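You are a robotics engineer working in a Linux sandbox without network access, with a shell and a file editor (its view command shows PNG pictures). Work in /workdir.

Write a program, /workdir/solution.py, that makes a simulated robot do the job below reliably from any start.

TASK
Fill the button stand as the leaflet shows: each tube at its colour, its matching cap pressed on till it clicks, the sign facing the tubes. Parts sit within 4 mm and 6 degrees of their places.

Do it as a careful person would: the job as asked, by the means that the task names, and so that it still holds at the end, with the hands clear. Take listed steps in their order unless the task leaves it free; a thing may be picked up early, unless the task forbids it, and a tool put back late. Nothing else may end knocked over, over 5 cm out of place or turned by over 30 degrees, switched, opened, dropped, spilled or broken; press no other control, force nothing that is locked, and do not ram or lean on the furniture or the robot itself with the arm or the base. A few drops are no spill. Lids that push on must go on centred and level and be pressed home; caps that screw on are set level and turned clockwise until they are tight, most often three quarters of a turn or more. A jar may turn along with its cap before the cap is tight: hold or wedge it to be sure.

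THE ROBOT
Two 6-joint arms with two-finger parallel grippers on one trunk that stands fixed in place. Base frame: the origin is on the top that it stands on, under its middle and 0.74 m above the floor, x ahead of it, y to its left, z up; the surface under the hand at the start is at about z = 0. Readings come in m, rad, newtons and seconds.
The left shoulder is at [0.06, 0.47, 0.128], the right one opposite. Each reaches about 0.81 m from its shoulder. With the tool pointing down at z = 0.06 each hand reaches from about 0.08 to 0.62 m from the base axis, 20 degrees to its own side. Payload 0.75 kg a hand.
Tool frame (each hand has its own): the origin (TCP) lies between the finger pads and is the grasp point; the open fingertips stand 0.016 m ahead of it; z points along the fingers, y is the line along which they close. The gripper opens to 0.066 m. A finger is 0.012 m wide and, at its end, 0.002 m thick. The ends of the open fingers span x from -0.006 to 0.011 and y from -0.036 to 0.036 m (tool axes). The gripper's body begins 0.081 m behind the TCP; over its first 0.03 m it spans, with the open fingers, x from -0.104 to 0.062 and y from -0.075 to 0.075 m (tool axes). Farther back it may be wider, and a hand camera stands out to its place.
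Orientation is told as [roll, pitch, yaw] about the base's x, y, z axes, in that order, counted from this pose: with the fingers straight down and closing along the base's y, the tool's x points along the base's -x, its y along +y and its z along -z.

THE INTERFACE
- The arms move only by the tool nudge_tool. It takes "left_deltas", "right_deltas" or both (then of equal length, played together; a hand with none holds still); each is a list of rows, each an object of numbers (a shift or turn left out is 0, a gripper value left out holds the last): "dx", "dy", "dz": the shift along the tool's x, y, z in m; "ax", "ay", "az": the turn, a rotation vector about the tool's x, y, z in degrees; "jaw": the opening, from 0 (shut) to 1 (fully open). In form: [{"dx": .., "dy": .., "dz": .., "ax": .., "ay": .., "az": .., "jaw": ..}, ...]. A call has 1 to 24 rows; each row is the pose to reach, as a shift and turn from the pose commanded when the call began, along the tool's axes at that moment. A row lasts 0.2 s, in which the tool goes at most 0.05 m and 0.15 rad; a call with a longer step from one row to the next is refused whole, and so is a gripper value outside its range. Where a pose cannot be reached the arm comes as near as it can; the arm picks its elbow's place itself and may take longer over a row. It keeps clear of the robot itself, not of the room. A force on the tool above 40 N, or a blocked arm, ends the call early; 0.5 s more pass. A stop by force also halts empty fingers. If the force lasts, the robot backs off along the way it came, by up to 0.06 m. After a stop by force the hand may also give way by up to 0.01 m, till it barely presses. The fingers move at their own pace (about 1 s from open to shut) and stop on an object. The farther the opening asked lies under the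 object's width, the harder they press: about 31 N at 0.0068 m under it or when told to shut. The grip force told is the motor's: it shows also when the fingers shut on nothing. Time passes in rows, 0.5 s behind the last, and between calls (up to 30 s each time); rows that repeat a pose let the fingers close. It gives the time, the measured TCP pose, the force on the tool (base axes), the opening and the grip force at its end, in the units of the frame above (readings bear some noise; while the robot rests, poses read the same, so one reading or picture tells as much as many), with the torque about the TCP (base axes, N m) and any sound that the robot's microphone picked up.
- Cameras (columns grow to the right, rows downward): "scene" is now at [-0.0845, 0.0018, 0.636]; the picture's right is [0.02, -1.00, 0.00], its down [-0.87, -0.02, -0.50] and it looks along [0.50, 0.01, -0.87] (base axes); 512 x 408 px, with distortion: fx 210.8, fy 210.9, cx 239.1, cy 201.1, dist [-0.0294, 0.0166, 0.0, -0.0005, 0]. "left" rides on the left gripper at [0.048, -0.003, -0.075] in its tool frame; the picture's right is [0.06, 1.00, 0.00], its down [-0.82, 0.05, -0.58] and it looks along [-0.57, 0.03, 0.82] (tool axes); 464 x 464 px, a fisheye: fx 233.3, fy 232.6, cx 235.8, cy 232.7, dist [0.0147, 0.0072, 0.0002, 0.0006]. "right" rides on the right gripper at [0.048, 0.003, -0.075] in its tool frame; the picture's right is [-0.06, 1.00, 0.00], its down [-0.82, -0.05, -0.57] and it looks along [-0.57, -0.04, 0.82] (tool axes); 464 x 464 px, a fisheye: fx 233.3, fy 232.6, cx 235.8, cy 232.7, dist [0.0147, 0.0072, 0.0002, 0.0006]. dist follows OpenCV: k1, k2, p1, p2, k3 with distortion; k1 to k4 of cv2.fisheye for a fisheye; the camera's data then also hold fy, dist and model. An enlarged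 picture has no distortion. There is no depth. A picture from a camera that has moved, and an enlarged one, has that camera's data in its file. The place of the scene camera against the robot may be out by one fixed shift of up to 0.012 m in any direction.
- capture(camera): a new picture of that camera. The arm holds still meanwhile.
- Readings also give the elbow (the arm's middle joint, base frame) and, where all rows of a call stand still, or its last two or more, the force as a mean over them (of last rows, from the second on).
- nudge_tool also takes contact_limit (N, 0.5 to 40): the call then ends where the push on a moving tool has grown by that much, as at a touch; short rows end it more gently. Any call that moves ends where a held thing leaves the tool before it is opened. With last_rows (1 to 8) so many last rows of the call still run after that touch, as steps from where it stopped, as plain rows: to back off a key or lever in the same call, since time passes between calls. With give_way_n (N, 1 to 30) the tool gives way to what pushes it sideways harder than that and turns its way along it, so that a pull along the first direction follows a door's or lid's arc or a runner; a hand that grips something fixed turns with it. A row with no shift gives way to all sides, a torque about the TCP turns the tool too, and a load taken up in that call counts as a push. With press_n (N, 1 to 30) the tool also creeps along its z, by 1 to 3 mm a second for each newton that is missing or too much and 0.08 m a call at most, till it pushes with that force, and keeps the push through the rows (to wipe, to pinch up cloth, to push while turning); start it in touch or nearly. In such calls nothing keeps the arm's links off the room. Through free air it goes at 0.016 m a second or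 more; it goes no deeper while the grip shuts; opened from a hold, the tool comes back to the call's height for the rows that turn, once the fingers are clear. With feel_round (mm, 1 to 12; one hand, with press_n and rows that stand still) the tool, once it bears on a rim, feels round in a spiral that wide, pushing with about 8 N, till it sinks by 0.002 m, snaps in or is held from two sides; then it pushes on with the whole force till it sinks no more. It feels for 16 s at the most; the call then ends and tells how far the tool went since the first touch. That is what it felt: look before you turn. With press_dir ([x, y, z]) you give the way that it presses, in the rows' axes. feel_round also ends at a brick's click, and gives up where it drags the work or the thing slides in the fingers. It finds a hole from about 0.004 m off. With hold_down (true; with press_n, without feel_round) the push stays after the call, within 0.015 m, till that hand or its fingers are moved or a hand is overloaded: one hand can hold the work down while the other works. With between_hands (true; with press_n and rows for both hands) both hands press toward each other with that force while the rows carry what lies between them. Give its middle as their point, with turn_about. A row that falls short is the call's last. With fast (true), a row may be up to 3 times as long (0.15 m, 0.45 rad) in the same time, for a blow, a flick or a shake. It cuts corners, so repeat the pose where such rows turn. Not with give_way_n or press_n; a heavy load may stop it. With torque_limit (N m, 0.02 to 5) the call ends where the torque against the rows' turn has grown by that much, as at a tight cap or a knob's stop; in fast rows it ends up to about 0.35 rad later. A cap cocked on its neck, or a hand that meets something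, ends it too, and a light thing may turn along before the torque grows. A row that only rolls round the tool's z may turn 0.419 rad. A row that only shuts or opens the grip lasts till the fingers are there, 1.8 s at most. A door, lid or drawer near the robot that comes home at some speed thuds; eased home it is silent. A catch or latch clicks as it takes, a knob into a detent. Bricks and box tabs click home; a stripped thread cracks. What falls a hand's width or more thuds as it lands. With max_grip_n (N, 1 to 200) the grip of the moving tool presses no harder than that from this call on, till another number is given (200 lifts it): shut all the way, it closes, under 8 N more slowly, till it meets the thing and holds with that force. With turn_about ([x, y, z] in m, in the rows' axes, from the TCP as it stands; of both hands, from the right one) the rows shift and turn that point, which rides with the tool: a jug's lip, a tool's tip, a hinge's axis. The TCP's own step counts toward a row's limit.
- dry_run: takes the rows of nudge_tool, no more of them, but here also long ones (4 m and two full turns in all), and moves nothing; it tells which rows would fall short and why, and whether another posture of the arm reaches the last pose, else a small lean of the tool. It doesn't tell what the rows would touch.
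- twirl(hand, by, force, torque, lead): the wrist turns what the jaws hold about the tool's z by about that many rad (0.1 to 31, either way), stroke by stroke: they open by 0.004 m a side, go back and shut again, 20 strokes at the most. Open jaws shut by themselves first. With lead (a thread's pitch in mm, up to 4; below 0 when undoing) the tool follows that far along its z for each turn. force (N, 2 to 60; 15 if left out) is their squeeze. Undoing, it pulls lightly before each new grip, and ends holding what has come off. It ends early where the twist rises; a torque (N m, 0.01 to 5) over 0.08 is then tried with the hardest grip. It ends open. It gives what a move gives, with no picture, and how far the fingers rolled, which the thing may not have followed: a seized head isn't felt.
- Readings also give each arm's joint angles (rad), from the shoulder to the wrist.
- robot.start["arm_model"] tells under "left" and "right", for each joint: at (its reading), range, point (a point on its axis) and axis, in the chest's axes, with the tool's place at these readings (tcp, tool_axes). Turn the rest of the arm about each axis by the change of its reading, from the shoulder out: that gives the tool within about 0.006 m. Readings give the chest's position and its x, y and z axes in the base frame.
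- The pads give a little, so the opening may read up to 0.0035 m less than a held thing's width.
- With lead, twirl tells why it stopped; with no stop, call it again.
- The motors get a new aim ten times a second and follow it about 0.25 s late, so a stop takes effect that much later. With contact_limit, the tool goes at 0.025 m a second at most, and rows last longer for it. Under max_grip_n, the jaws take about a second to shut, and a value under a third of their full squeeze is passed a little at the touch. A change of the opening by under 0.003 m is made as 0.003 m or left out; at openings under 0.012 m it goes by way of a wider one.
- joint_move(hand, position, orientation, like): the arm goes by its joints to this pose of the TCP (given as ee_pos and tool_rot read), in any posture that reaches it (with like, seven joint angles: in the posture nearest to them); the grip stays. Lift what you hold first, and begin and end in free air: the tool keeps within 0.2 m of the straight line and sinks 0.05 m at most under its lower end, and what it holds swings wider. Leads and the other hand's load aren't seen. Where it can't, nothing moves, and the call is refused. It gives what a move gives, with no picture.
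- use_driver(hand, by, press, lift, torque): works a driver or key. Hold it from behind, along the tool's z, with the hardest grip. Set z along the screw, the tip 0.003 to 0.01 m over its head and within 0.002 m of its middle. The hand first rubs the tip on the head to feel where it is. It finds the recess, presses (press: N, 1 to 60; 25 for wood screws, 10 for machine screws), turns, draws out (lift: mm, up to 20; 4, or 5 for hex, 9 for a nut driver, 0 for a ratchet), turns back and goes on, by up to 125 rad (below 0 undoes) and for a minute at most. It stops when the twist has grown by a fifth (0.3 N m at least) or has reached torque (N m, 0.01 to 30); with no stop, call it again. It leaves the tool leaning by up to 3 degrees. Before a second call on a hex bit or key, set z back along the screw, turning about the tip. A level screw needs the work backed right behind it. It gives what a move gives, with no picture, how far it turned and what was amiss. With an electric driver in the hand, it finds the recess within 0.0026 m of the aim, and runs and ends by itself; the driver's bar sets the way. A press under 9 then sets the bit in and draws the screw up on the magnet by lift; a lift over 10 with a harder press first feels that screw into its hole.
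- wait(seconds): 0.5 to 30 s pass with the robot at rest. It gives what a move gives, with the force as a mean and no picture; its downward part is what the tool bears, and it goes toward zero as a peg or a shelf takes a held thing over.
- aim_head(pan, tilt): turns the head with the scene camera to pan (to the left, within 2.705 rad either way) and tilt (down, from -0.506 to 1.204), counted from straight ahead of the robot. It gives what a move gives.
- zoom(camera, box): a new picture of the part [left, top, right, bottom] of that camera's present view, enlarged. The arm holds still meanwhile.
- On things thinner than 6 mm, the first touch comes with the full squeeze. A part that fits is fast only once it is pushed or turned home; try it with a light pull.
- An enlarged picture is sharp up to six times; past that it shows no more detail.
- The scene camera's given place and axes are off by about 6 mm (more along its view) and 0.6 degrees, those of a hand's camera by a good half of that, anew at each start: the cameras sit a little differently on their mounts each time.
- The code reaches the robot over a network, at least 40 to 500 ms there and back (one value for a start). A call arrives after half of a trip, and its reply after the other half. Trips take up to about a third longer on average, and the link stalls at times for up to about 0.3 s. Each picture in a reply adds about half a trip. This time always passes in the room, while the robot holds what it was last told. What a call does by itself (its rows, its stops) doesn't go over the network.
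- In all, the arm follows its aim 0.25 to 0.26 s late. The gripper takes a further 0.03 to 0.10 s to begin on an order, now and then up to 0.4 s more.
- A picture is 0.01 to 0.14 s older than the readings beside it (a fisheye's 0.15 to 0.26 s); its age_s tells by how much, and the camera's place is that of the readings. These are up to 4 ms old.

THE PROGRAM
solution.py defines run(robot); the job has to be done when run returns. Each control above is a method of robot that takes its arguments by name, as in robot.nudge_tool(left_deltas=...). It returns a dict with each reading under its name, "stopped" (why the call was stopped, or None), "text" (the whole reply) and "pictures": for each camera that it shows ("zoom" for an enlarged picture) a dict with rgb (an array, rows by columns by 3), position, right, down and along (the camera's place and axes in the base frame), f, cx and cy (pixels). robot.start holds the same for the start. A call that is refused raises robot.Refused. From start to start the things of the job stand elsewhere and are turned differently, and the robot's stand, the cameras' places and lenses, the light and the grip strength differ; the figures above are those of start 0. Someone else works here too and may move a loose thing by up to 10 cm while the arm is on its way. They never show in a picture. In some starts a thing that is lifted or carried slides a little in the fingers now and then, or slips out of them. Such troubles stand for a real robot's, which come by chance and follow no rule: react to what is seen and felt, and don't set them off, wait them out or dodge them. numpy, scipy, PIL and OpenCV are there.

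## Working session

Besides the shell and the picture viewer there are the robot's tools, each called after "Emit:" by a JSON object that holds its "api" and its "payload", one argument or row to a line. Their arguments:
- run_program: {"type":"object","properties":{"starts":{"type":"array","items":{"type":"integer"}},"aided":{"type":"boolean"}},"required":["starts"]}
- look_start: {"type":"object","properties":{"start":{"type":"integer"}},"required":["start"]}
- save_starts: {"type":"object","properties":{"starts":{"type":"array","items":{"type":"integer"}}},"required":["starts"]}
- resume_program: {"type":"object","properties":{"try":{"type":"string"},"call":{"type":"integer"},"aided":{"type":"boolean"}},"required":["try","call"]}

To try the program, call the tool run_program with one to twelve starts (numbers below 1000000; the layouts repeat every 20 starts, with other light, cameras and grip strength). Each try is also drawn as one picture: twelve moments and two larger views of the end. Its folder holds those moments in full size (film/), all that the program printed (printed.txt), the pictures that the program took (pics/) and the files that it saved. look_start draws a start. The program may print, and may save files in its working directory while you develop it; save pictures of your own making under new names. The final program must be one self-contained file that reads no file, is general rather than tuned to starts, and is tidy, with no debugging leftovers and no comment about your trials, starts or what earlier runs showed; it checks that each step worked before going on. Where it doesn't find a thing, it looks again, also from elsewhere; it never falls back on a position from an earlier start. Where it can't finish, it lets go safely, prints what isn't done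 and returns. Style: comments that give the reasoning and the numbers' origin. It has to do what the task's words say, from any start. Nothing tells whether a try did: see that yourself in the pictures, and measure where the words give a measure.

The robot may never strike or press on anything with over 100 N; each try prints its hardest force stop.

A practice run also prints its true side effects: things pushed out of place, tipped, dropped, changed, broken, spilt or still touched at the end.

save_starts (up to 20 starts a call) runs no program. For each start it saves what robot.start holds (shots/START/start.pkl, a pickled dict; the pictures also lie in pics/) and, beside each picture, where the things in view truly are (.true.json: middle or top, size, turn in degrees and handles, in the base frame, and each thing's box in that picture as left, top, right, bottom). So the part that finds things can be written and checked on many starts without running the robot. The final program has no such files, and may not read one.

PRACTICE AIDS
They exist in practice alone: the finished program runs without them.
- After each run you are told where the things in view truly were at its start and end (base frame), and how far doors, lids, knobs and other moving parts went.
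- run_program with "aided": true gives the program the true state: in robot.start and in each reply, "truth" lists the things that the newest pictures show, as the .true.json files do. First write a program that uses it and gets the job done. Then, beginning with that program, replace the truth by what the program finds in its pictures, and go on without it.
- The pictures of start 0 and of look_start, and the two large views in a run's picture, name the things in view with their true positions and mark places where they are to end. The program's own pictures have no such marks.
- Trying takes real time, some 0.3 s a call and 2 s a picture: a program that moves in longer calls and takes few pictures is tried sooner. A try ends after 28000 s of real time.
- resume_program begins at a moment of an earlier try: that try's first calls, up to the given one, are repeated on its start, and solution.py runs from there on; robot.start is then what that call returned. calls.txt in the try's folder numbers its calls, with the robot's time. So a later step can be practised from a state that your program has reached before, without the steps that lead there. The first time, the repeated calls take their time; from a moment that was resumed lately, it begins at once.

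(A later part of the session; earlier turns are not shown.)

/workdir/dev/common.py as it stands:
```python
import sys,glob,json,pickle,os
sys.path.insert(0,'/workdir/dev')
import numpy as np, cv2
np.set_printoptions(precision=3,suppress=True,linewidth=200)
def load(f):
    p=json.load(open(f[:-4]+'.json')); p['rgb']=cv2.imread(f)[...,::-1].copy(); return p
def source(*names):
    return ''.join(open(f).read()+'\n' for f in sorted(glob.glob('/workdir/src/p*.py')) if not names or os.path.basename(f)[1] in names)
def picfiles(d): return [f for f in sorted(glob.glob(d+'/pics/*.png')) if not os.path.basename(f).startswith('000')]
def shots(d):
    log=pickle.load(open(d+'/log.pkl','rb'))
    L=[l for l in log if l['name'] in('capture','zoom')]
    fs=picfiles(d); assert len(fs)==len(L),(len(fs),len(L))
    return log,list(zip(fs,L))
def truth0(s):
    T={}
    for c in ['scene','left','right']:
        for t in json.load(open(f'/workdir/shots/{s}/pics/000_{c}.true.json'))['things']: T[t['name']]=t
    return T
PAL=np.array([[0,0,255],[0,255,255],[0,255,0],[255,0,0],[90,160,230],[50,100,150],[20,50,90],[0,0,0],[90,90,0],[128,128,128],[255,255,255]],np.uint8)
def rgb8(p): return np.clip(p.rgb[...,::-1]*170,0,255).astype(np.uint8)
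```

Emit:
{"api": "resume_program", "payload": {
  "try": "027_start130",
  "call": 287,
  "aided": true
}}

```text
start 130: the program ran to its end; ended at 631 s after 9 calls; force stops 0; side effects: none; picture: runs/030_start130/film.png
truly, at the start (base frame, m): button stand middle [0.391, -0.097, 0.02], turned 168.0 degrees; red button tube middle [0.447, 0.19, 0.045], turned -102.0 degrees; yellow button tube middle [0.35, 0.226, 0.045], turned 156.0 degrees; green button tube middle [0.139, 0.012, 0.045], turned 136.0 degrees; blue button tube middle [0.464, 0.126, 0.045], turned 36.0 degrees; buttons sign middle [0.492, -0.364, 0.085], turned -95.0 degrees; red button cap middle [0.387, -0.249, 0.01], turned -114.0 degrees; yellow button cap middle [0.298, -0.224, 0.01], turned 177.0 degrees; green button cap middle [0.22, -0.293, 0.01], turned -76.0 degrees; blue button cap middle [0.091, -0.281, 0.01], turned -74.0 degrees; leaflet middle [0.653, -0.009, 0.133], turned -93.0 degrees; sign holder middle [0.492, -0.364, 0.015], turned -95.0 degrees; purple sieve middle [0.385, 0.458, 0.012], turned 35.0 degrees; orange sieve middle [0.26, 0.458, 0.012], turned -65.0 degrees
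truly, at the end (base frame, m): button stand middle [0.391, -0.097, 0.02], turned 168.0 degrees; red button tube middle [0.479, -0.104, 0.059], turned -160.0 degrees; yellow button tube middle [0.422, -0.091, 0.059], turned -5.0 degrees; green button tube middle [0.365, -0.08, 0.059], turned 93.0 degrees; blue button tube middle [0.308, -0.067, 0.059], turned 24.0 degrees; buttons sign middle [0.492, -0.364, 0.085], turned -95.0 degrees; red button cap middle [0.479, -0.104, 0.1], turned -81.0 degrees; yellow button cap middle [0.422, -0.091, 0.1], turned 167.0 degrees; green button cap middle [0.22, -0.293, 0.01], turned -76.0 degrees; blue button cap middle [0.091, -0.281, 0.01], turned -74.0 degrees; leaflet middle [0.653, -0.009, 0.133], turned -93.0 degrees; orange sieve middle [0.26, 0.458, 0.012], turned -65.0 degrees; purple sieve middle [0.385, 0.458, 0.012], turned 35.0 degrees; catch pan middle [0.26, 0.588, 0.012], turned -90.0 degrees; sign holder middle [0.492, -0.364, 0.015], turned -95.0 degrees; green sieve middle [0.385, 0.588, 0.012], turned -15.0 degrees
start [('tube', [0.422, -0.091, 0.06], 1), (' cap', [0.423, -0.091, 0.101], 1)]
[0.418, -0.0885, 0.1131] [-1.6, -2.8, -0.3] 0.049 0.2
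opened 0.049 [('tube', [0.421, -0.09, 0.061], 4), (' cap', [0.419, -0.088, 0.102], 4)]
[0.4183, -0.0885, 0.1139] [-3.0, -2.6, -0.6] 0.0529 0.0
opened 0.053 [('tube', [0.422, -0.091, 0.059], 0), (' cap', [0.422, -0.091, 0.1], 0)]
[0.4182, -0.0885, 0.114] [-2.4, -3.3, -1.2] 0.0568 0.0
opened 0.057 [('tube', [0.422, -0.091, 0.059], 0), (' cap', [0.422, -0.091, 0.1], 0)]
[0.4197, -0.0866, 0.1147] [-0.3, -0.8, 0.5] 0.0608 0.0
opened 0.061 [('tube', [0.422, -0.091, 0.059], 0), (' cap', [0.422, -0.091, 0.1], 0)]
```

```bash
cd /workdir/dev; python3 lg.py 027_start138 346-420 sign | grep -v 'settle nudg' | cut -c1-250; cat ../src/p5_plan.py
```

```text
346 locate>seek>vantage capt r <butign [573 -143 85] t0>
347 locate>seek>park>travel nudg r n11 p[277.1 -437.8 257.8] F[0.3 0.4 -1.3] o65.8 <butign [573 -143 85] t0>
348 locate>seek>vantage>travel nudg l n17 p[429.8 126.7 201.4] F[-2.3 2.0 -0.3] o65.8 <butign [573 -143 85] t0>
349 locate>seek>vantage capt l <butign [573 -143 85] t0>
350 locate>seek>park>travel nudg l n17 p[281.1 438.1 262.6] F[2.4 -1.2 0.5] o65.8 <butign [573 -143 85] t0>
351 locate>seek>vantage>travel nudg r n17 p[432.2 -125.9 201.8] F[-2.3 -2.4 -2.1] o65.8 <butign [573 -143 85] t0>
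352 locate>seek>vantage capt r <butign [573 -143 85] t0>
353 park>travel nudg r n17 p[279.9 -439.8 263.0] F[2.5 0.3 0.9] o65.8 <butign [573 -143 85] t0>
354 approach>travel nudg l n24 p[541.3 -1.3 207.9] F[-3.9 3.6 0.0] o33.9 <butign [573 -143 85] t0>
355 approach>travel nudg l n5 p[556.4 -92.2 190.3] F[-5.2 4.5 0.3] o33.9 <butign [573 -143 85] t0>
356 grasp capt l | sign [0.0 0.0 0.0][0.0 0.0 0.0] 0/0.00 | sign [0.0 0.0 0.0][0.0 0.0 0.0] 0/0.00 <butign [573 -143 85] t0>
357 grasp zoom s | sign [-0.0 -3.1 -0.6][-0.3 -0.5 1.6] 33/0.17 | sign [0.2 -0.9 -0.1][-0.3 -0.4 -0.1] 33/0.17 || sign: it isn't where it was <butign [573 -143 85] t0>
358 survey>park>travel nudg l n24 p[371.5 392.7 237.3] F[2.8 -0.8 0.2] o65.8 <butign [573 -143 85] t0>
359 survey>park>travel nudg l n5 p[282.3 440.7 266.2] F[1.4 -0.2 0.8] o65.8 <butign [573 -143 85] t0>
360 survey>survey capt s <butign [573 -143 85] t0>
361 survey>survey zoom s | stand [-0.0 -0.1 0.1][0.0 0.0 -0.0] 225/0.92 <butign [573 -143 85] t0>
362 survey>survey zoom s <butign [573 -143 85] t0>
363 survey>survey zoom s <butign [573 -143 85] t0>
364 post_watcher>park>travel nudg l n14 p[311.6 322.4 312.4] F[1.4 -0.2 1.0] o65.8 <butign [573 -143 85] t0>
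365 post_watcher capt l <butign [573 -143 85] t0>
366 post_watcher zoom l | stand [-1.5 0.2 -0.1][0.0 -0.8 0.3] 238/1.00 <butign [573 -143 85] t0>
367 check_sign>outside_views zoom s | sign [2.7 2.2 -1.2][-1.4 -0.3 -0.2] 61/0.16 | sign [1.0 0.9 -0.4][-1.3 0.0 0.8] 59/0.15 | sign [-5.1 2.7 2.5][-1.3 -1.0 -0.4] 73/0.17 | sign [-3.7 2.4 2.0][-1.3 1.4 -0.2] 69/0.16 | sign [0.6 2.5 -0.1][-1.4 0.1 -0
368 check_sign>outside_views zoom l | sign [2.7 2.2 -1.2][-1.4 -0.3 -0.2] 61/0.16 | sign [1.0 0.9 -0.4][-1.3 0.0 0.8] 59/0.15 | sign [-5.1 2.7 2.5][-1.3 -1.0 -0.4] 73/0.17 | sign [-3.7 2.4 2.0][-1.3 1.4 -0.2] 69/0.16 | sign [0.6 2.5 -0.1][-1.4 0.1 -0
369 locate>seek>vantage>travel nudg l n9 p[280.7 239.3 205.3] F[0.7 0.3 1.1] o65.8 <butign [573 -143 85] t0>
370 locate>seek>vantage capt l <butign [573 -143 85] t0>
371 locate>seek>park>travel nudg l n11 p[277.5 438.4 260.5] F[-0.7 0.0 -1.4] o65.8 <butign [573 -143 85] t0>
372 locate>seek>vantage>travel nudg r n11 p[281.9 -243.6 203.1] F[0.7 0.5 1.4] o65.8 <butign [573 -143 85] t0>
373 locate>seek>vantage capt r <butign [573 -143 85] t0>
374 locate>seek>park>travel nudg r n11 p[275.4 -441.4 261.8] F[-0.5 -0.2 -1.9] o65.8 <butign [573 -143 85] t0>
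375 locate>seek>vantage>travel nudg l n17 p[428.1 126.3 199.0] F[-1.9 2.2 -1.9] o65.8 <butign [573 -143 85] t0>
376 locate>seek>vantage capt l <butign [573 -143 85] t0>
377 locate>seek>park>travel nudg l n17 p[283.5 437.7 266.9] F[1.5 -0.2 1.8] o65.8 <butign [573 -143 85] t0>
378 locate>seek>vantage>travel nudg r n17 p[426.8 -122.5 199.8] F[-3.4 -1.8 -0.9] o65.8 <butign [573 -143 85] t0>
379 locate>seek>vantage capt r || sign: neither hand can get at it <butign [573 -143 85] t0>
380 survey>park>travel nudg r n17 p[282.4 -438.9 265.9] F[2.6 0.7 1.3] o65.8 <butign [573 -143 85] t0>
381 survey>survey capt s <butign [573 -143 85] t0>
382 survey>survey zoom s | stand [-0.0 0.1 0.1][0.0 -0.0 -0.0] 223/0.91 <butign [573 -143 85] t0>
383 survey>survey zoom s <butign [573 -143 85] t0>
384 survey>survey zoom s <butign [573 -143 85] t0>
385 post_watcher>park>travel nudg l n14 p[313.4 320.5 312.9] F[0.1 0.8 0.1] o65.8 <butign [573 -143 85] t0>
386 post_watcher capt l <butign [573 -143 85] t0>
387 post_watcher zoom l | stand [-1.3 -0.2 -0.0][0.2 -0.6 0.4] 238/1.00 <butign [573 -143 85] t0>
388 check_sign>outside_views zoom s | sign [2.7 2.2 -1.2][-1.4 -0.3 -0.3] 61/0.16 | sign [0.7 1.7 -0.2][-0.6 0.0 0.7] 46/0.12 | sign [-3.7 2.7 2.0][-1.3 1.4 -0.4] 69/0.16 | sign [-3.7 2.7 2.0][-1.3 1.4 -0.4] 69/0.16 | sign [0.6 2.5 -0.1][-1.4 0.1 -0.
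389 check_sign>outside_views zoom l | sign [2.7 2.2 -1.2][-1.4 -0.3 -0.3] 61/0.16 | sign [0.7 1.7 -0.2][-0.6 0.0 0.7] 46/0.12 | sign [-3.7 2.7 2.0][-1.3 1.4 -0.4] 69/0.16 | sign [-3.7 2.7 2.0][-1.3 1.4 -0.4] 69/0.16 | sign [0.6 2.5 -0.1][-1.4 0.1 -0.
390 locate>seek>vantage>travel nudg l n9 p[278.6 240.2 206.8] F[-0.5 0.2 0.8] o65.8 <butign [573 -143 85] t0>
391 locate>seek>vantage capt l <butign [573 -143 85] t0>
392 locate>seek>park>travel nudg l n11 p[276.5 438.0 260.3] F[0.5 -0.5 -2.2] o65.8 <butign [573 -143 85] t0>
393 locate>seek>vantage>travel nudg r n11 p[279.9 -244.4 201.5] F[0.6 -0.5 1.8] o65.8 <butign [573 -143 85] t0>
394 locate>seek>vantage capt r <butign [573 -143 85] t0>
395 locate>seek>park>travel nudg r n11 p[278.9 -440.2 261.0] F[0.3 1.0 -0.7] o65.8 <butign [573 -143 85] t0>
396 locate>seek>vantage>travel nudg l n17 p[429.6 128.4 201.4] F[-1.8 2.6 -1.7] o65.8 <butign [573 -143 85] t0>
397 locate>seek>vantage capt l <butign [573 -143 85] t0>
398 locate>seek>park>travel nudg l n17 p[281.9 436.5 266.8] F[3.2 -1.1 1.4] o65.8 <butign [573 -143 85] t0>
399 locate>seek>vantage>travel nudg r n17 p[428.6 -124.2 197.6] F[-2.1 -2.8 -1.5] o65.8 <butign [573 -143 85] t0>
400 locate>seek>vantage capt r <butign [573 -143 85] t0>
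401 approach>travel nudg r n10 p[595.2 -76.5 199.1] F[-4.1 -3.1 -1.0] o33.9 <butign [573 -143 85] t0>
402 grasp capt r | sign [-6.7 9.7 1.6][-0.1 -0.1 0.9] 2/0.01 | sign [-0.0 0.8 0.0][-0.0 -0.0 0.1] 1/0.01 <butign [573 -143 85] t0>
403 grasp zoom s | sign [5.9 3.2 -0.3][-0.0 0.1 0.4] 3/0.02 | sign [-0.7 -1.4 -0.1][0.0 -0.0 0.1] 3/0.02 || sign: it isn't where it was <butign [573 -143 85] t0>
404 survey>park>travel nudg r n23 p[280.7 -440.7 263.5] F[1.8 0.4 1.8] o65.8 <butign [573 -143 85] t0>
405 survey>survey capt s <butign [573 -143 85] t0>
406 survey>survey zoom s | stand [0.0 -0.1 0.1][0.0 0.0 0.0] 224/0.91 <butign [573 -143 85] t0>
407 survey>survey zoom s <butign [573 -143 85] t0>
408 survey>survey zoom s <butign [573 -143 85] t0>
409 post_watcher>park>travel nudg l n14 p[313.7 320.1 312.5] F[-0.9 0.6 -0.7] o65.8 <butign [573 -143 85] t0>
410 post_watcher capt l <butign [573 -143 85] t0>
411 post_watcher zoom l | stand [-1.1 0.1 0.1][0.1 -0.6 0.3] 238/1.00 <butign [573 -143 85] t0>
412 check_sign>outside_views zoom s | sign [2.6 2.2 -1.2][-1.4 -0.3 -0.2] 61/0.16 | sign [2.1 2.1 -0.9][-1.4 -0.2 -0.2] 63/0.16 | sign [-3.7 2.7 2.0][-1.3 1.4 -0.4] 70/0.16 | sign [-3.7 2.7 2.0][-1.3 1.4 -0.4] 70/0.16 | sign [0.5 2.5 -0.1][-1.4 0.1 -
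413 check_sign>outside_views zoom l | sign [2.6 2.2 -1.2][-1.4 -0.3 -0.2] 61/0.16 | sign [2.1 2.1 -0.9][-1.4 -0.2 -0.2] 63/0.16 | sign [-3.7 2.7 2.0][-1.3 1.4 -0.4] 70/0.16 | sign [-3.7 2.7 2.0][-1.3 1.4 -0.4] 70/0.16 | sign [0.5 2.5 -0.1][-1.4 0.1 -
414 locate>seek>vantage>travel nudg l n9 p[281.2 240.3 206.1] F[0.7 0.2 1.4] o65.8 <butign [573 -143 85] t0>
415 locate>seek>vantage capt l <butign [573 -143 85] t0>
416 locate>seek>park>travel nudg l n11 p[277.3 435.3 260.2] F[0.5 -0.4 -2.7] o65.8 <butign [573 -143 85] t0>
417 locate>seek>vantage>travel nudg r n11 p[282.6 -244.8 203.3] F[0.5 -0.5 2.1] o65.8 <butign [573 -143 85] t0>
418 locate>seek>vantage capt r <butign [573 -143 85] t0>
419 locate>seek>park>travel nudg r n11 p[274.9 -438.8 261.2] F[0.8 0.0 -2.0] o65.8 <butign [573 -143 85] t0>
420 locate>seek>vantage>travel nudg l n17 p[431.8 129.5 202.3] F[-2.6 2.5 -0.5] o65.8 <butign [573 -143 85] t0>

# ---------------------------------------------------------------- choosing grips and ways

TABLE = Solid(pose(-0.1 * Z), (2, 2), 0.1)
MAST = [Solid(pose(), (0.055, 0.055), 0.04, True), Solid(pose(-0.01 * X), (0.04, 0.04), 0.7, True)]
# The gripper's body as the robot's data give it, its camera, and the wrist behind it.
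BODY = np.concatenate([box_skin([-0.104, -0.075, -0.111], [0.062, 0.075, -0.081], 0.03),
                       box_skin([0.035, -0.02, -0.09], [0.064, 0.02, -0.062], 0.02),
                       box_skin([-0.06, -0.05, -0.23], [0.045, 0.05, -0.14], 0.05)])


def finger_skin(opening):
    """Points on the fingers: wedges that grow by 0.54 mm in thickness and 0.34 mm in width per mm from the tip."""
    return np.array([[PAD[0] + x * (0.006 + 0.17 * back), side * (opening / 2 + y * min(0.002 + 0.54 * back, 0.042)),
                      0.016 - back]
                     for back in (0, 0.01, 0.02, 0.032, 0.045, 0.06, 0.078)
                     for x in (-1, 0, 1) for y in (0, 1) for side in (-1, 1)])


def hand_skin(opening):
    return np.concatenate([finger_skin(opening), BODY])


def hand_solids(T):
    """The fingers, the gripper's body and the wrist of a hand at the tool pose T."""
    return [Solid(T @ pose([x, 0, z]), half, height) for x, z, half, height in (
        (0.004, -0.02, (0.012, 0.035), 0.036), (0.004, -0.081, (0.019, 0.06), 0.061), (0.05, -0.09, (0.015, 0.02), 0.028),
        (-0.021, -0.111, (0.083, 0.075), 0.03), (-0.008, -0.26, (0.053, 0.05), 0.15))]


def clearance(T, skin, solids):
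    """The least distance from the points of the skin, in each of the frames T, to the solids (0.1 m at most)."""
    points, least = apply(T, skin), np.full(len(T), 0.1)
    size = length(skin).max()
    for solid in solids:
        near = solid.distance(T[:, :3, 3]) < size + 0.05
        if near.any():
            least[near] = np.minimum(least[near], solid.distance(points[near]).min(-1))
    return least


def strain(margin, ample):
    """A cost that is zero for an ample margin, one for none, and infinite below that."""
    return np.where(margin < 0, np.inf, np.maximum(0, 1 - margin / ample) ** 2)


def table_costs(tools):
    """The hand works with its jaws level, and its body over the table."""
    lowest = (tools[..., 2, :3] @ BODY.T).min(-1) + tools[..., 2, 3]
    return np.where(np.abs(tools[..., 2, 1]) < 0.13, strain(lowest - 0.005, 0.025), np.inf)


def stance_costs(arm, tools, rise, opening, solids, give):
    """How ill the arm can stand at each of the tool poses, and rise straight up from there by that much."""
    costs = table_costs(tools) + strain(np.minimum(arm.slack(tools), arm.slack(raised(tools, rise))) + give, 0.05)
    able = np.isfinite(costs)
    if able.any():
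        skin, T = hand_skin(opening), tools[able]
        gap = np.min([clearance(raised(T, h), skin, solids) for h in (0, rise / 2, rise)], 0)
        roll = backward(arm.shoulder, T)[:, [3, 5]]
        costs[able] += 2 * strain(gap - 0.003 + give, 0.015) + 0.03 * np.sum(roll**2, 1)
        for M in arm.mishaps:
            apart = length((T - M)[:, :2, 3]) / 0.03 + np.linalg.norm((T - M)[:, :3, :3], axis=(1, 2)) / 0.5
            costs[able] += np.exp(-apart**2)
    return costs


def best_stances(arm, thing, T, grips, rise, opening, solids, give=0):
    """For each grip, the cost and the tool pose of the best turn in which the arm has the thing at T."""
    tools = T @ thing.turns @ inv(grips)[:, None]
    costs = stance_costs(arm, tools.reshape(-1, 4, 4), rise, opening, solids, give).reshape(tools.shape[:2])
    return costs.min(1), tools[np.arange(len(grips)), costs.argmin(1)]


def chart(arm, T):
    """A tool pose as the wrist's bearing, distance and height from the shoulder, and the tool's heading and tilt.

    Straight lines in these terms stay within reach, and keep a held thing upright.
    """
    w, heading = wrist_of(T) - arm.shoulder, bearing(T[:3, 1]) - np.pi / 2
    return np.array([bearing(w), length(w[:2]), w[2], wrap(heading - bearing(w)),
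                     np.arctan2(T[:3, 2] @ radial(heading), -T[2, 2])])


def unchart(arm, c):
    R = attitude(c[:, 0] + c[:, 3], c[:, 4])
    return pose(arm.shoulder + c[:, 1:2] * radial(c[:, 0]) + c[:, 2:3] * Z + HAND * R[..., 2], R)


def find_way(arm, goal, skin, solids, margin=0.025):
    """Tool poses that lead to the goal: the shortest of many ways over two corners that keeps the margin.

    Toward its ends, which may lie closer to things than that, the margin tapers off.
    """
    ends, scale = np.array([chart(arm, arm.tool), chart(arm, goal)]), np.array([0.45, 1, 1, 0.1, 0.2])
    rng = np.random.default_rng(0)
    n = 400
    detours = rng.uniform([-0.35, -0.2, 0, -1.2, -0.3], [0.35, 0.08, 0.22, 1.2, 0.1], (n, 2, 5))
    detours *= rng.random((n, 2, 5)) < [0.35, 0.55, 0.9, 0.15, 0.1]
    detours[:n // 8, :, [0, 3, 4]] = detours[0] = 0
    corners = np.concatenate([np.tile(ends[:1], (n, 1, 1)), ends + detours, np.tile(ends[1:], (n, 1, 1))], 1)
    legs = length(np.diff(corners, axis=1) * scale) + 1e-6
    end_tools = unchart(arm, ends)
    end_gaps, end_slack = clearance(end_tools, skin, solids) - 0.003, min(0, arm.slack(end_tools).min() - 0.001)
    best, best_spare = None, -0.012
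    for k in np.argsort(legs.sum(1)):
        marks = np.r_[0, np.cumsum(legs[k])]
        s = np.linspace(0, marks[-1], int(marks[-1] / 0.015) + 2)
        tools = unchart(arm, np.stack([np.interp(s, marks, c) for c in corners[k].T], 1))
        if arm.slack(tools).min() < end_slack:
            continue
        need = np.minimum(margin, np.minimum(end_gaps[0] + 0.15 * s, end_gaps[1] + 0.15 * s[::-1]))
        spare = (clearance(tools, skin, solids) - need).min()
        if spare > best_spare:
            best, best_spare = [*tools[1:-1], goal], spare
        if spare >= 0:
            break
    if best is None:
        raise Setback(f"the {arm.name} arm has no free way")
    return best
```

```bash
cd /workdir/dev; python3 lg.py 027_start138 325-346 sign | grep -v 'settle nudg' | cut -c1-150;  python3 dr.py 027_start138 360,362,363,352,356,357,400,402 2>&1 | tail -3
```

```text
325 liver>put_cap>press_home>lower nudg r n22 p[311.4 79.9 111.8] F[-1.6 -2.1 1.1] o36.7 contact=12 STOP stopped in row 10 .. the force on the tool ch
326 liver>put_cap>press_home>lower nudg r n22 p[311.8 79.6 110.4] F[-2.6 -4.5 3.3] o36.7 contact=16 STOP stopped in row 10 .. the force on the tool ch
327 put_cap>press_home>let_go>jaws nudg r n1 p[311.6 79.0 112.2] F[-1.8 -4.4 -0.9] o48.6 <butign [573 -143 85] t0>
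328 iver>put_cap>press_home>let_go nudg r n8 p[312.0 78.0 138.7] F[-0.1 -0.2 -2.0] o48.6 <butign [573 -143 85] t0>
329 iver>put_cap>press_home>let_go nudg r n2 p[310.2 79.5 151.7] F[-0.4 0.4 -2.0] o48.6 <butign [573 -143 85] t0>
330 liver>put_cap>press_home>check capt r | stand [-0.1 -0.3 0.0][-0.0 -0.0 0.0] 154/0.96 | blue cap [-5.4 -0.4 -0.2][-0.0 0.2 -0.0] 93/0.88 || blue c
331 survey>park>travel nudg r n24 p[301.3 -423.4 255.1] F[1.8 0.6 1.3] o65.8 <butign [573 -143 85] t0>
332 survey>park>travel nudg r n2 p[279.7 -443.2 262.6] F[2.7 0.7 1.1] o65.8 <butign [573 -143 85] t0>
333 survey>survey capt s <butign [573 -143 85] t0>
334 survey>survey zoom s | stand [-0.0 0.1 0.1][0.0 0.0 -0.0] 223/0.91 <butign [573 -143 85] t0>
335 survey>survey zoom s <butign [573 -143 85] t0>
336 survey>survey zoom s <butign [573 -143 85] t0>
337 post_watcher>park>travel nudg l n14 p[314.2 320.0 314.3] F[-0.9 0.7 -0.7] o65.8 <butign [573 -143 85] t0>
338 post_watcher capt l <butign [573 -143 85] t0>
339 post_watcher zoom l | stand [-1.9 -0.2 -0.4][0.0 -0.9 0.3] 238/1.00 <butign [573 -143 85] t0>
340 check_sign>outside_views zoom s | sign [2.7 2.2 -1.2][-1.4 -0.3 -0.2] 61/0.16 | sign [0.9 1.6 -0.3][-0.6 0.0 0.7] 47/0.12 | sign [-3.6 2.7 2.0][-1
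341 check_sign>outside_views zoom l | sign [2.7 2.2 -1.2][-1.4 -0.3 -0.2] 61/0.16 | sign [0.9 1.6 -0.3][-0.6 0.0 0.7] 47/0.12 | sign [-3.6 2.7 2.0][-1
342 locate>seek>vantage>travel nudg l n9 p[281.0 240.3 204.9] F[1.2 0.3 1.3] o65.8 <butign [573 -143 85] t0>
343 locate>seek>vantage capt l <butign [573 -143 85] t0>
344 locate>seek>park>travel nudg l n11 p[276.1 437.5 261.7] F[-0.4 0.1 -0.8] o65.8 <butign [573 -143 85] t0>
345 locate>seek>vantage>travel nudg r n12 p[279.2 -244.6 207.4] F[1.1 -0.4 1.1] o65.8 <butign [573 -143 85] t0>
346 locate>seek>vantage capt r <butign [573 -143 85] t0>
```

View /workdir/view/a.png

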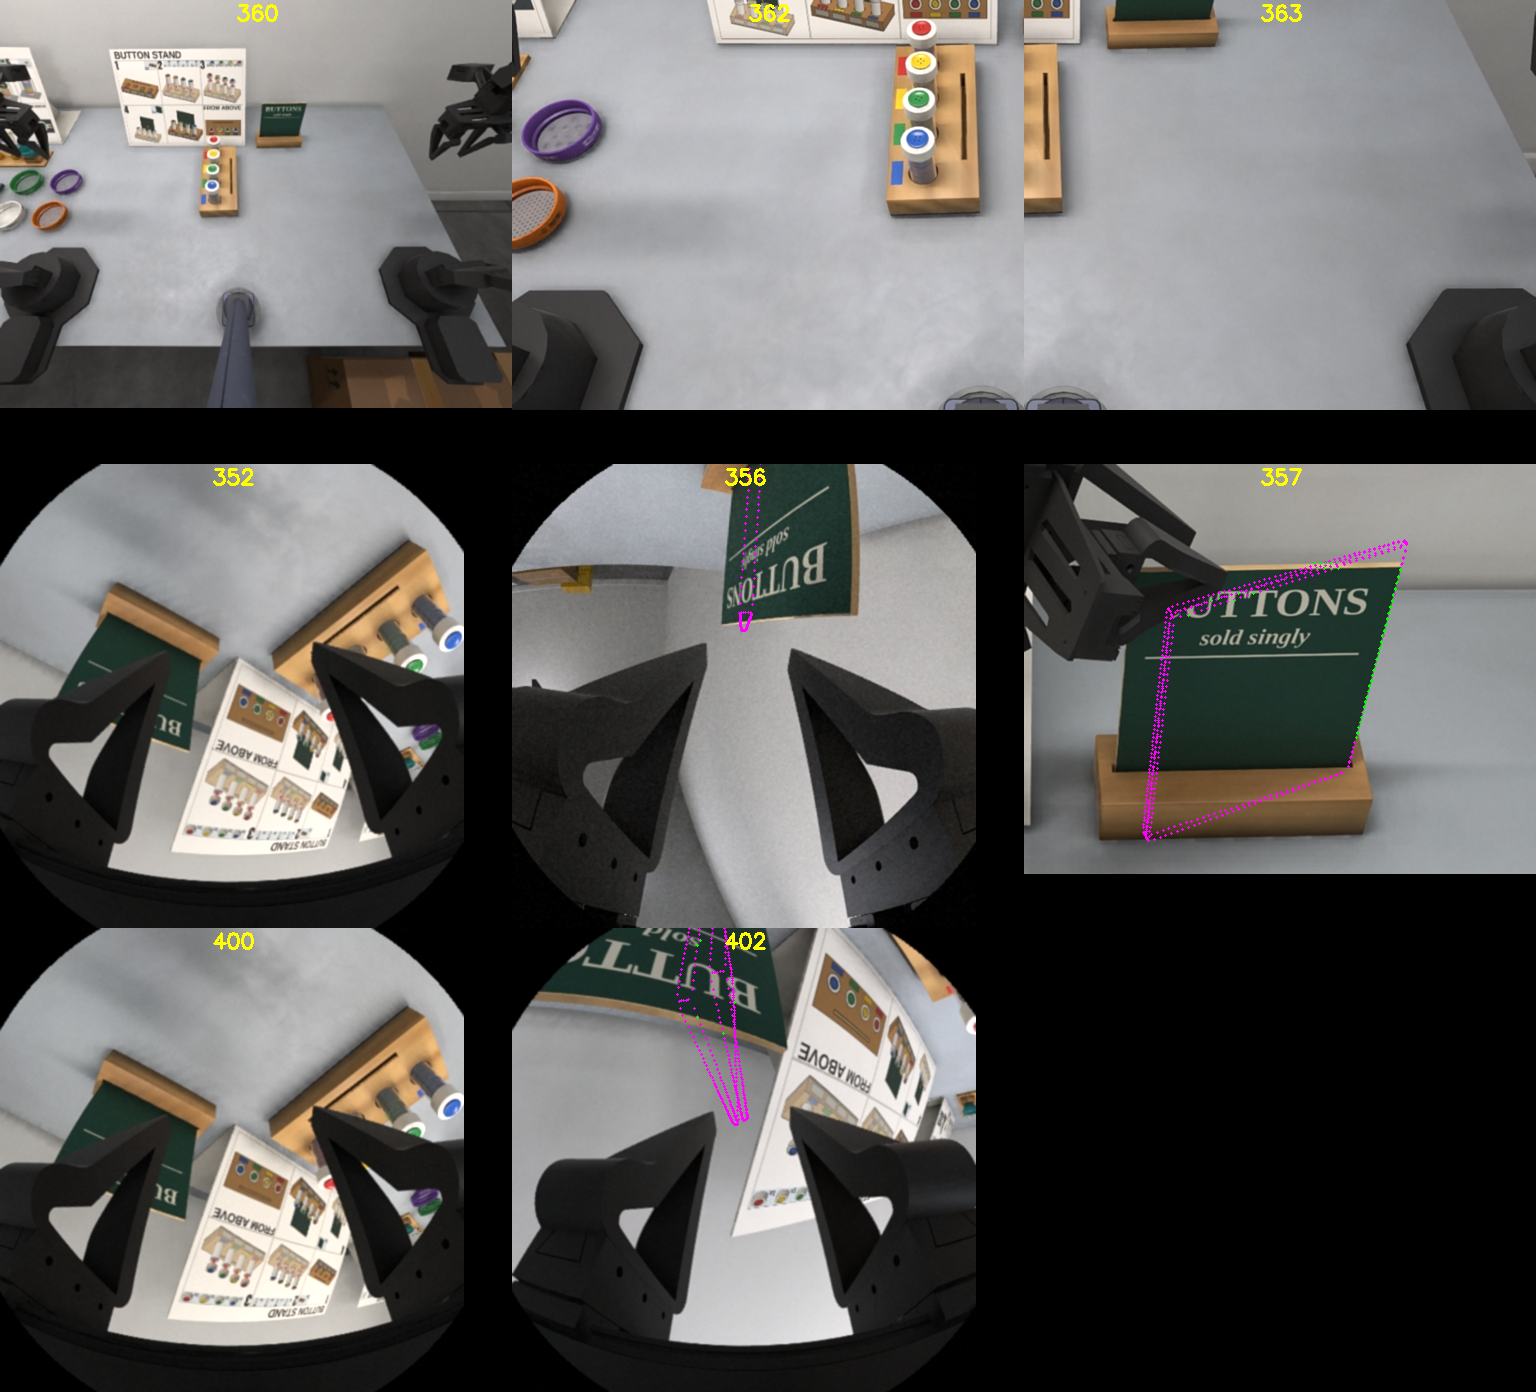

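```bash
cd /workdir/dev; python3 lg.py 027_start132 360-410 'blue cap' | grep -v 'settle nudg' | cut -c1-230; echo; python3 lg.py 027_start130 92-101 'yellow tube' | grep -v 'settle nudg' | cut -c1-230; echo;  python3 lg.py 027_start138 266-296 'green cap' | grep -v 'settle nudg' | cut -c1-230
```

```text
360 liver>put_cap>press_home>check capt r | stand [0.0 -0.2 0.4][-0.0 -0.0 0.0] 276/0.90 | green cap [0.9 0.2 -0.1][-0.0 0.2 -0.0] 97/0.92 || green cap is off by [ 0.2  0.2 -0.1] <blucap [167 -356 10] t0>
361 survey>park>travel nudg r n20 p[276.6 -441.3 270.3] F[1.9 0.8 1.5] o66.0 <blucap [167 -356 10] t0>
362 survey>survey capt s <blucap [167 -356 10] t0>
363 survey>survey zoom s | stand [0.1 -0.0 -0.1][-0.0 0.0 -0.0] 222/1.00 <blucap [167 -356 10] t0>
364 survey>survey zoom s <blucap [167 -356 10] t0>
365 survey>survey zoom s <blucap [167 -356 10] t0>
366 survey>survey zoom s | sign [-1.0 0.0 -0.8][0.0 -0.1 1.3] 183/0.94 <blucap [167 -356 10] t0>
367 approach>travel nudg r n14 p[167.9 -355.3 61.5] F[1.1 -1.3 1.1] o60.1 <blucap [167 -356 10] t0>
368 grasp capt r | blue cap [1.1 0.5 -1.6][0.3 -0.1 -0.0] 104/0.98 <blucap [167 -356 10] t0>
371 grasp capt r | blue cap [1.9 0.7 -0.7][0.3 0.0 -0.0] 104/0.98 <blucap [167 -356 10] t0>
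372 grasp>lower nudg r n10 p[164.1 -353.5 54.1] F[0.0 1.4 2.3] o59.8 contact=6 <blucap [167 -356 10] t0>
373 grasp>lower nudg r n9 p[164.1 -353.6 54.0] F[-0.1 2.6 3.2] o59.8 contact=6 <blucap [167 -356 10] t0>
374 grasp capt r | blue cap [-0.1 -0.3 0.0][0.3 -0.1 -0.0] 103/0.97 <blucap [167 -356 10] t0>
375 grasp nudg r n8 p[161.7 -357.8 88.4] F[-1.9 0.5 -1.8] o60.1 <blucap [167 -356 10] t0>
376 grasp nudg r n1 p[163.9 -354.1 94.5] F[0.5 0.2 -2.4] o60.1 || blue cap: it isn't between the fingers <blucap [167 -356 10] t0>
377 survey>park>travel nudg r n14 p[277.0 -440.3 267.4] F[-1.7 0.0 -1.3] o66.0 <blucap [167 -356 10] t0>
378 survey>survey capt s <blucap [167 -356 10] t0>
379 survey>survey zoom s | stand [-0.0 0.0 -0.1][-0.0 0.0 0.0] 222/1.00 <blucap [167 -356 10] t0>
380 survey>survey zoom s <blucap [167 -356 10] t0>
381 survey>survey zoom s <blucap [167 -356 10] t0>
382 survey>survey zoom s | sign [0.4 0.7 -0.5][0.0 -0.1 1.0] 185/0.95 <blucap [167 -356 10] t0>
383 approach>travel nudg r n24 p[183.8 -349.3 90.0] F[-0.2 0.1 2.3] o60.1 <blucap [167 -356 10] t0>
384 approach>travel nudg r n4 p[164.8 -353.1 63.8] F[0.3 0.2 1.1] o60.1 <blucap [167 -356 10] t0>
385 grasp capt r | blue cap [3.2 -0.8 -0.7][0.0 -0.3 0.0] 105/0.99 <blucap [167 -356 10] t0>
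387 grasp capt r | blue cap [2.8 -0.8 -0.8][0.0 -0.3 0.0] 104/0.98 <blucap [167 -356 10] t0>
388 grasp>lower nudg r n11 p[162.9 -352.7 57.6] F[-0.5 0.0 0.1] o60.1 contact=6 <blucap [167 -356 10] t0>
389 grasp>lower nudg r n10 p[162.7 -353.0 57.4] F[-0.1 0.1 1.0] o60.1 contact=6 <blucap [167 -356 10] t0>
390 grasp capt r | blue cap [0.4 0.0 0.1][0.0 -0.3 -0.0] 100/0.94 <blucap [167 -356 10] t0>
391 grasp nudg r n7 p[159.6 -355.6 92.2] F[0.4 0.1 -2.4] o60.1 <blucap [167 -356 10] t0>
392 grasp nudg r n1 p[162.9 -353.2 98.1] F[0.1 -1.5 -2.4] o60.1 || blue cap: it isn't between the fingers <blucap [167 -356 10] t0>
393 survey>park>travel nudg r n24 p[272.4 -423.1 246.5] F[-1.6 -1.0 -1.0] o66.0 <blucap [167 -356 10] t0>
394 survey>park>travel nudg r n4 p[275.5 -440.0 268.7] F[-1.6 -0.7 -1.6] o66.0 <blucap [167 -356 10] t0>
395 survey>survey capt s <blucap [167 -356 10] t0>
396 survey>survey zoom s | stand [0.0 -0.0 -0.1][-0.0 0.0 0.0] 222/1.00 <blucap [167 -356 10] t0>
397 survey>survey zoom s <blucap [167 -356 10] t0>
398 survey>survey zoom s <blucap [167 -356 10] t0>
399 survey>survey zoom s | sign [-1.3 -0.1 -0.1][0.1 -0.1 1.1] 183/0.93 <blucap [167 -356 10] t0>
400 approach>travel nudg r n13 p[171.3 -349.9 64.1] F[0.6 -0.5 0.7] o60.1 <blucap [167 -356 10] t0>
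401 grasp capt r | blue cap [1.0 -1.5 -1.4][-0.0 0.1 0.0] 94/0.89 <blucap [167 -356 10] t0>
404 grasp capt r | blue cap [1.6 -1.4 -0.4][-0.1 0.1 0.0] 97/0.92 <blucap [167 -356 10] t0>
405 grasp>lower nudg r n10 p[166.3 -351.5 18.7] F[0.6 -0.4 0.7] o60.1 contact=6 <blucap [167 -356 10] t0>
406 grasp capt r | blue cap [0.2 0.1 -0.1][-0.2 0.2 -0.0] 81/0.76 <blucap [167 -356 10] t0>
407 grasp>jaws nudg r n1 p[165.7 -352.0 18.2] F[1.3 1.3 2.0] o36.9 <blucap [168 -356 10] t0>
408  nudg r n8 p[162.4 -355.4 53.3] F[0.0 0.9 -1.6] o36.9 <blucap [164 -360 45] t1>
409  nudg r n1 p[165.7 -352.9 58.4] F[0.6 -0.3 -1.7] o36.9 <blucap [167 -357 50] t0>
410 deliver>travel nudg r n16 p[414.9 -158.3 176.4] F[-3.7 -2.5 -1.7] o36.9 <blucap [417 -164 168] t1>

92 survey>survey zoom s | sign [-0.7 0.6 -2.0][-0.1 -0.1 -4.2] 150/0.77 <yelube [350 226 45] t0>
93 approach>travel nudg l n14 p[358.6 220.5 122.3] F[-1.8 2.3 -0.6] o54.0 <yelube [350 226 45] t0>
94 grasp capt l | yellow tube [-2.8 5.1 -1.0][-0.0 0.3 0.0] 102/0.63 <yelube [350 226 45] t0>
95 grasp>lower nudg l n13 p[362.8 215.8 77.0] F[-0.2 0.0 0.9] o54.0 contact=6 <yelube [350 226 45] t0>
96 grasp>lower nudg l n2 p[362.3 215.9 70.8] F[0.6 -0.8 1.5] o54.0 contact=6 <yelube [350 226 45] t0>
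97 grasp capt l | yellow tube [-1.2 1.5 2.1][0.5 0.3 -0.0] 96/0.59 <yelube [350 226 45] t0>
98 grasp nudg l n9 p[359.1 218.7 110.4] F[0.3 0.2 -1.7] o54.0 <yelube [350 226 45] t0>
99 grasp nudg l n2 p[361.8 216.7 122.5] F[1.0 0.2 -1.8] o54.0 || yellow tube: it isn't between the fingers <yelube [350 226 45] t0>
100 survey>park>travel nudg l n14 p[277.5 440.3 267.7] F[0.8 -0.5 -1.5] o66.1 <yelube [350 226 45] t0>
101 survey>survey capt s <yelube [350 226 45] t0>

268 deliver>put_cap>hover>sight capt r | stand [-0.9 0.4 0.4][0.0 0.1 -0.0] 126/0.89 | green cap [-0.1 -0.0 0.2][0.0 0.2 -0.0] 83/0.78 | green cap [-0.1 -0.0 0.2][0.0 0.0 -0.0] 82/0.77 <grecap [359 73 122] t0>
270 deliver>put_cap>hover>sight capt r | stand [-0.0 0.1 -0.0][0.0 0.1 -0.0] 133/0.94 | green cap [-0.1 -0.0 0.2][0.0 0.1 -0.0] 80/0.75 | green cap [-0.2 -0.0 0.3][0.0 0.0 -0.0] 81/0.76 <grecap [358 72 118] t0>
271 deliver>put_cap>lower nudg r n12 p[366.9 78.0 109.4] F[-0.2 0.8 3.4] o36.0 contact=4 STOP stopped in row 12 .. the force on the tool ch <grecap [359 74 101] t1>
272 deliver>put_cap>lower nudg r n7 p[366.8 77.9 109.5] F[-1.4 -2.6 2.3] o36.0 contact=4 STOP stopped in row 6 (.. the force on the tool ch <grecap [359 74 101] t1>
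273 liver>put_cap>press_home>lower nudg r n23 p[367.7 80.2 110.1] F[-1.7 -1.5 2.3] o36.0 contact=8 STOP stopped in row 7 (.. the force on the tool ch <grecap [360 76 102] t2>
274 liver>put_cap>press_home>lower nudg r n23 p[368.1 79.9 110.7] F[-1.7 -3.5 -0.7] o36.0 contact=12 STOP stopped in row 8 (.. the force on the tool ch <grecap [360 76 102] t1>
275 liver>put_cap>press_home>lower nudg r n23 p[368.1 80.5 110.4] F[-2.2 -3.8 0.6] o36.0 contact=16 STOP stopped in row 11 .. the force on the tool ch <grecap [360 76 102] t1>
276 put_cap>press_home>let_go>jaws nudg r n1 p[367.4 79.3 112.2] F[-2.1 -4.7 -1.1] o49.0 <grecap [358 73 101] t0>
277 iver>put_cap>press_home>let_go nudg r n8 p[368.5 79.3 141.3] F[-1.5 -2.1 -2.0] o49.0 <grecap [358 73 101] t0>
278 iver>put_cap>press_home>let_go nudg r n2 p[366.4 81.9 149.5] F[1.8 2.6 -1.3] o49.0 || green cap: it didn't click <grecap [358 73 101] t0>
279 survey>park>travel nudg r n24 p[301.8 -426.1 259.7] F[1.7 0.5 1.6] o66.1 <grecap [358 73 101] t0>
280 survey>park>travel nudg r n2 p[276.2 -445.6 267.5] F[1.3 0.4 1.9] o66.1 <grecap [358 73 101] t0>
281 survey>survey capt s <grecap [358 73 101] t0>
282 survey>survey zoom s | stand [-0.0 -0.0 0.1][0.0 -0.0 -0.0] 228/0.90 <grecap [358 73 101] t0>
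283 survey>survey zoom s <grecap [358 73 101] t0>
284 survey>survey zoom s <grecap [358 73 101] t0>
285 approach>travel nudg l n19 p[369.7 79.7 145.5] F[-2.5 3.9 -1.3] o59.8 <grecap [358 73 101] t0>
286 grasp capt l | green cap [2.2 3.6 1.5][0.2 -0.1 -0.0] 102/0.96 <grecap [358 73 101] t0>
289 grasp capt l | green cap [2.4 3.1 1.4][0.2 -0.1 -0.0] 97/0.92 <grecap [358 73 101] t0>
290 grasp>lower nudg l n10 p[367.4 72.3 115.8] F[1.4 -0.7 1.2] o59.8 contact=6 <grecap [358 73 101] t0>
291 grasp>lower nudg l n1 p[366.7 72.7 111.8] F[0.2 -1.0 1.2] o59.8 contact=6 <grecap [358 73 101] t0>
292 grasp capt l | green cap [0.9 0.1 0.7][0.3 -0.2 -0.0] 95/0.90 <grecap [358 73 101] t0>
293 grasp>jaws nudg l n1 p[366.8 73.2 110.7] F[-0.6 1.1 2.4] o36.7 <grecap [358 72 101] t0>
294 press_home>lower nudg l n23 p[366.0 73.9 109.4] F[-0.5 0.7 0.6] o36.7 contact=8 STOP stopped in row 4 (.. the force on the tool ch heard: snap <grecap [357 73 100] t0>
295 press_home>let_go>jaws nudg l n1 p[364.5 76.3 110.1] F[-1.7 3.5 0.6] o49.0 <grecap [357 73 100] t0>
296 press_home>let_go nudg l n7 p[364.7 76.2 141.9] F[0.2 1.0 -1.5] o49.0 <grecap [357 73 100] t0>
```

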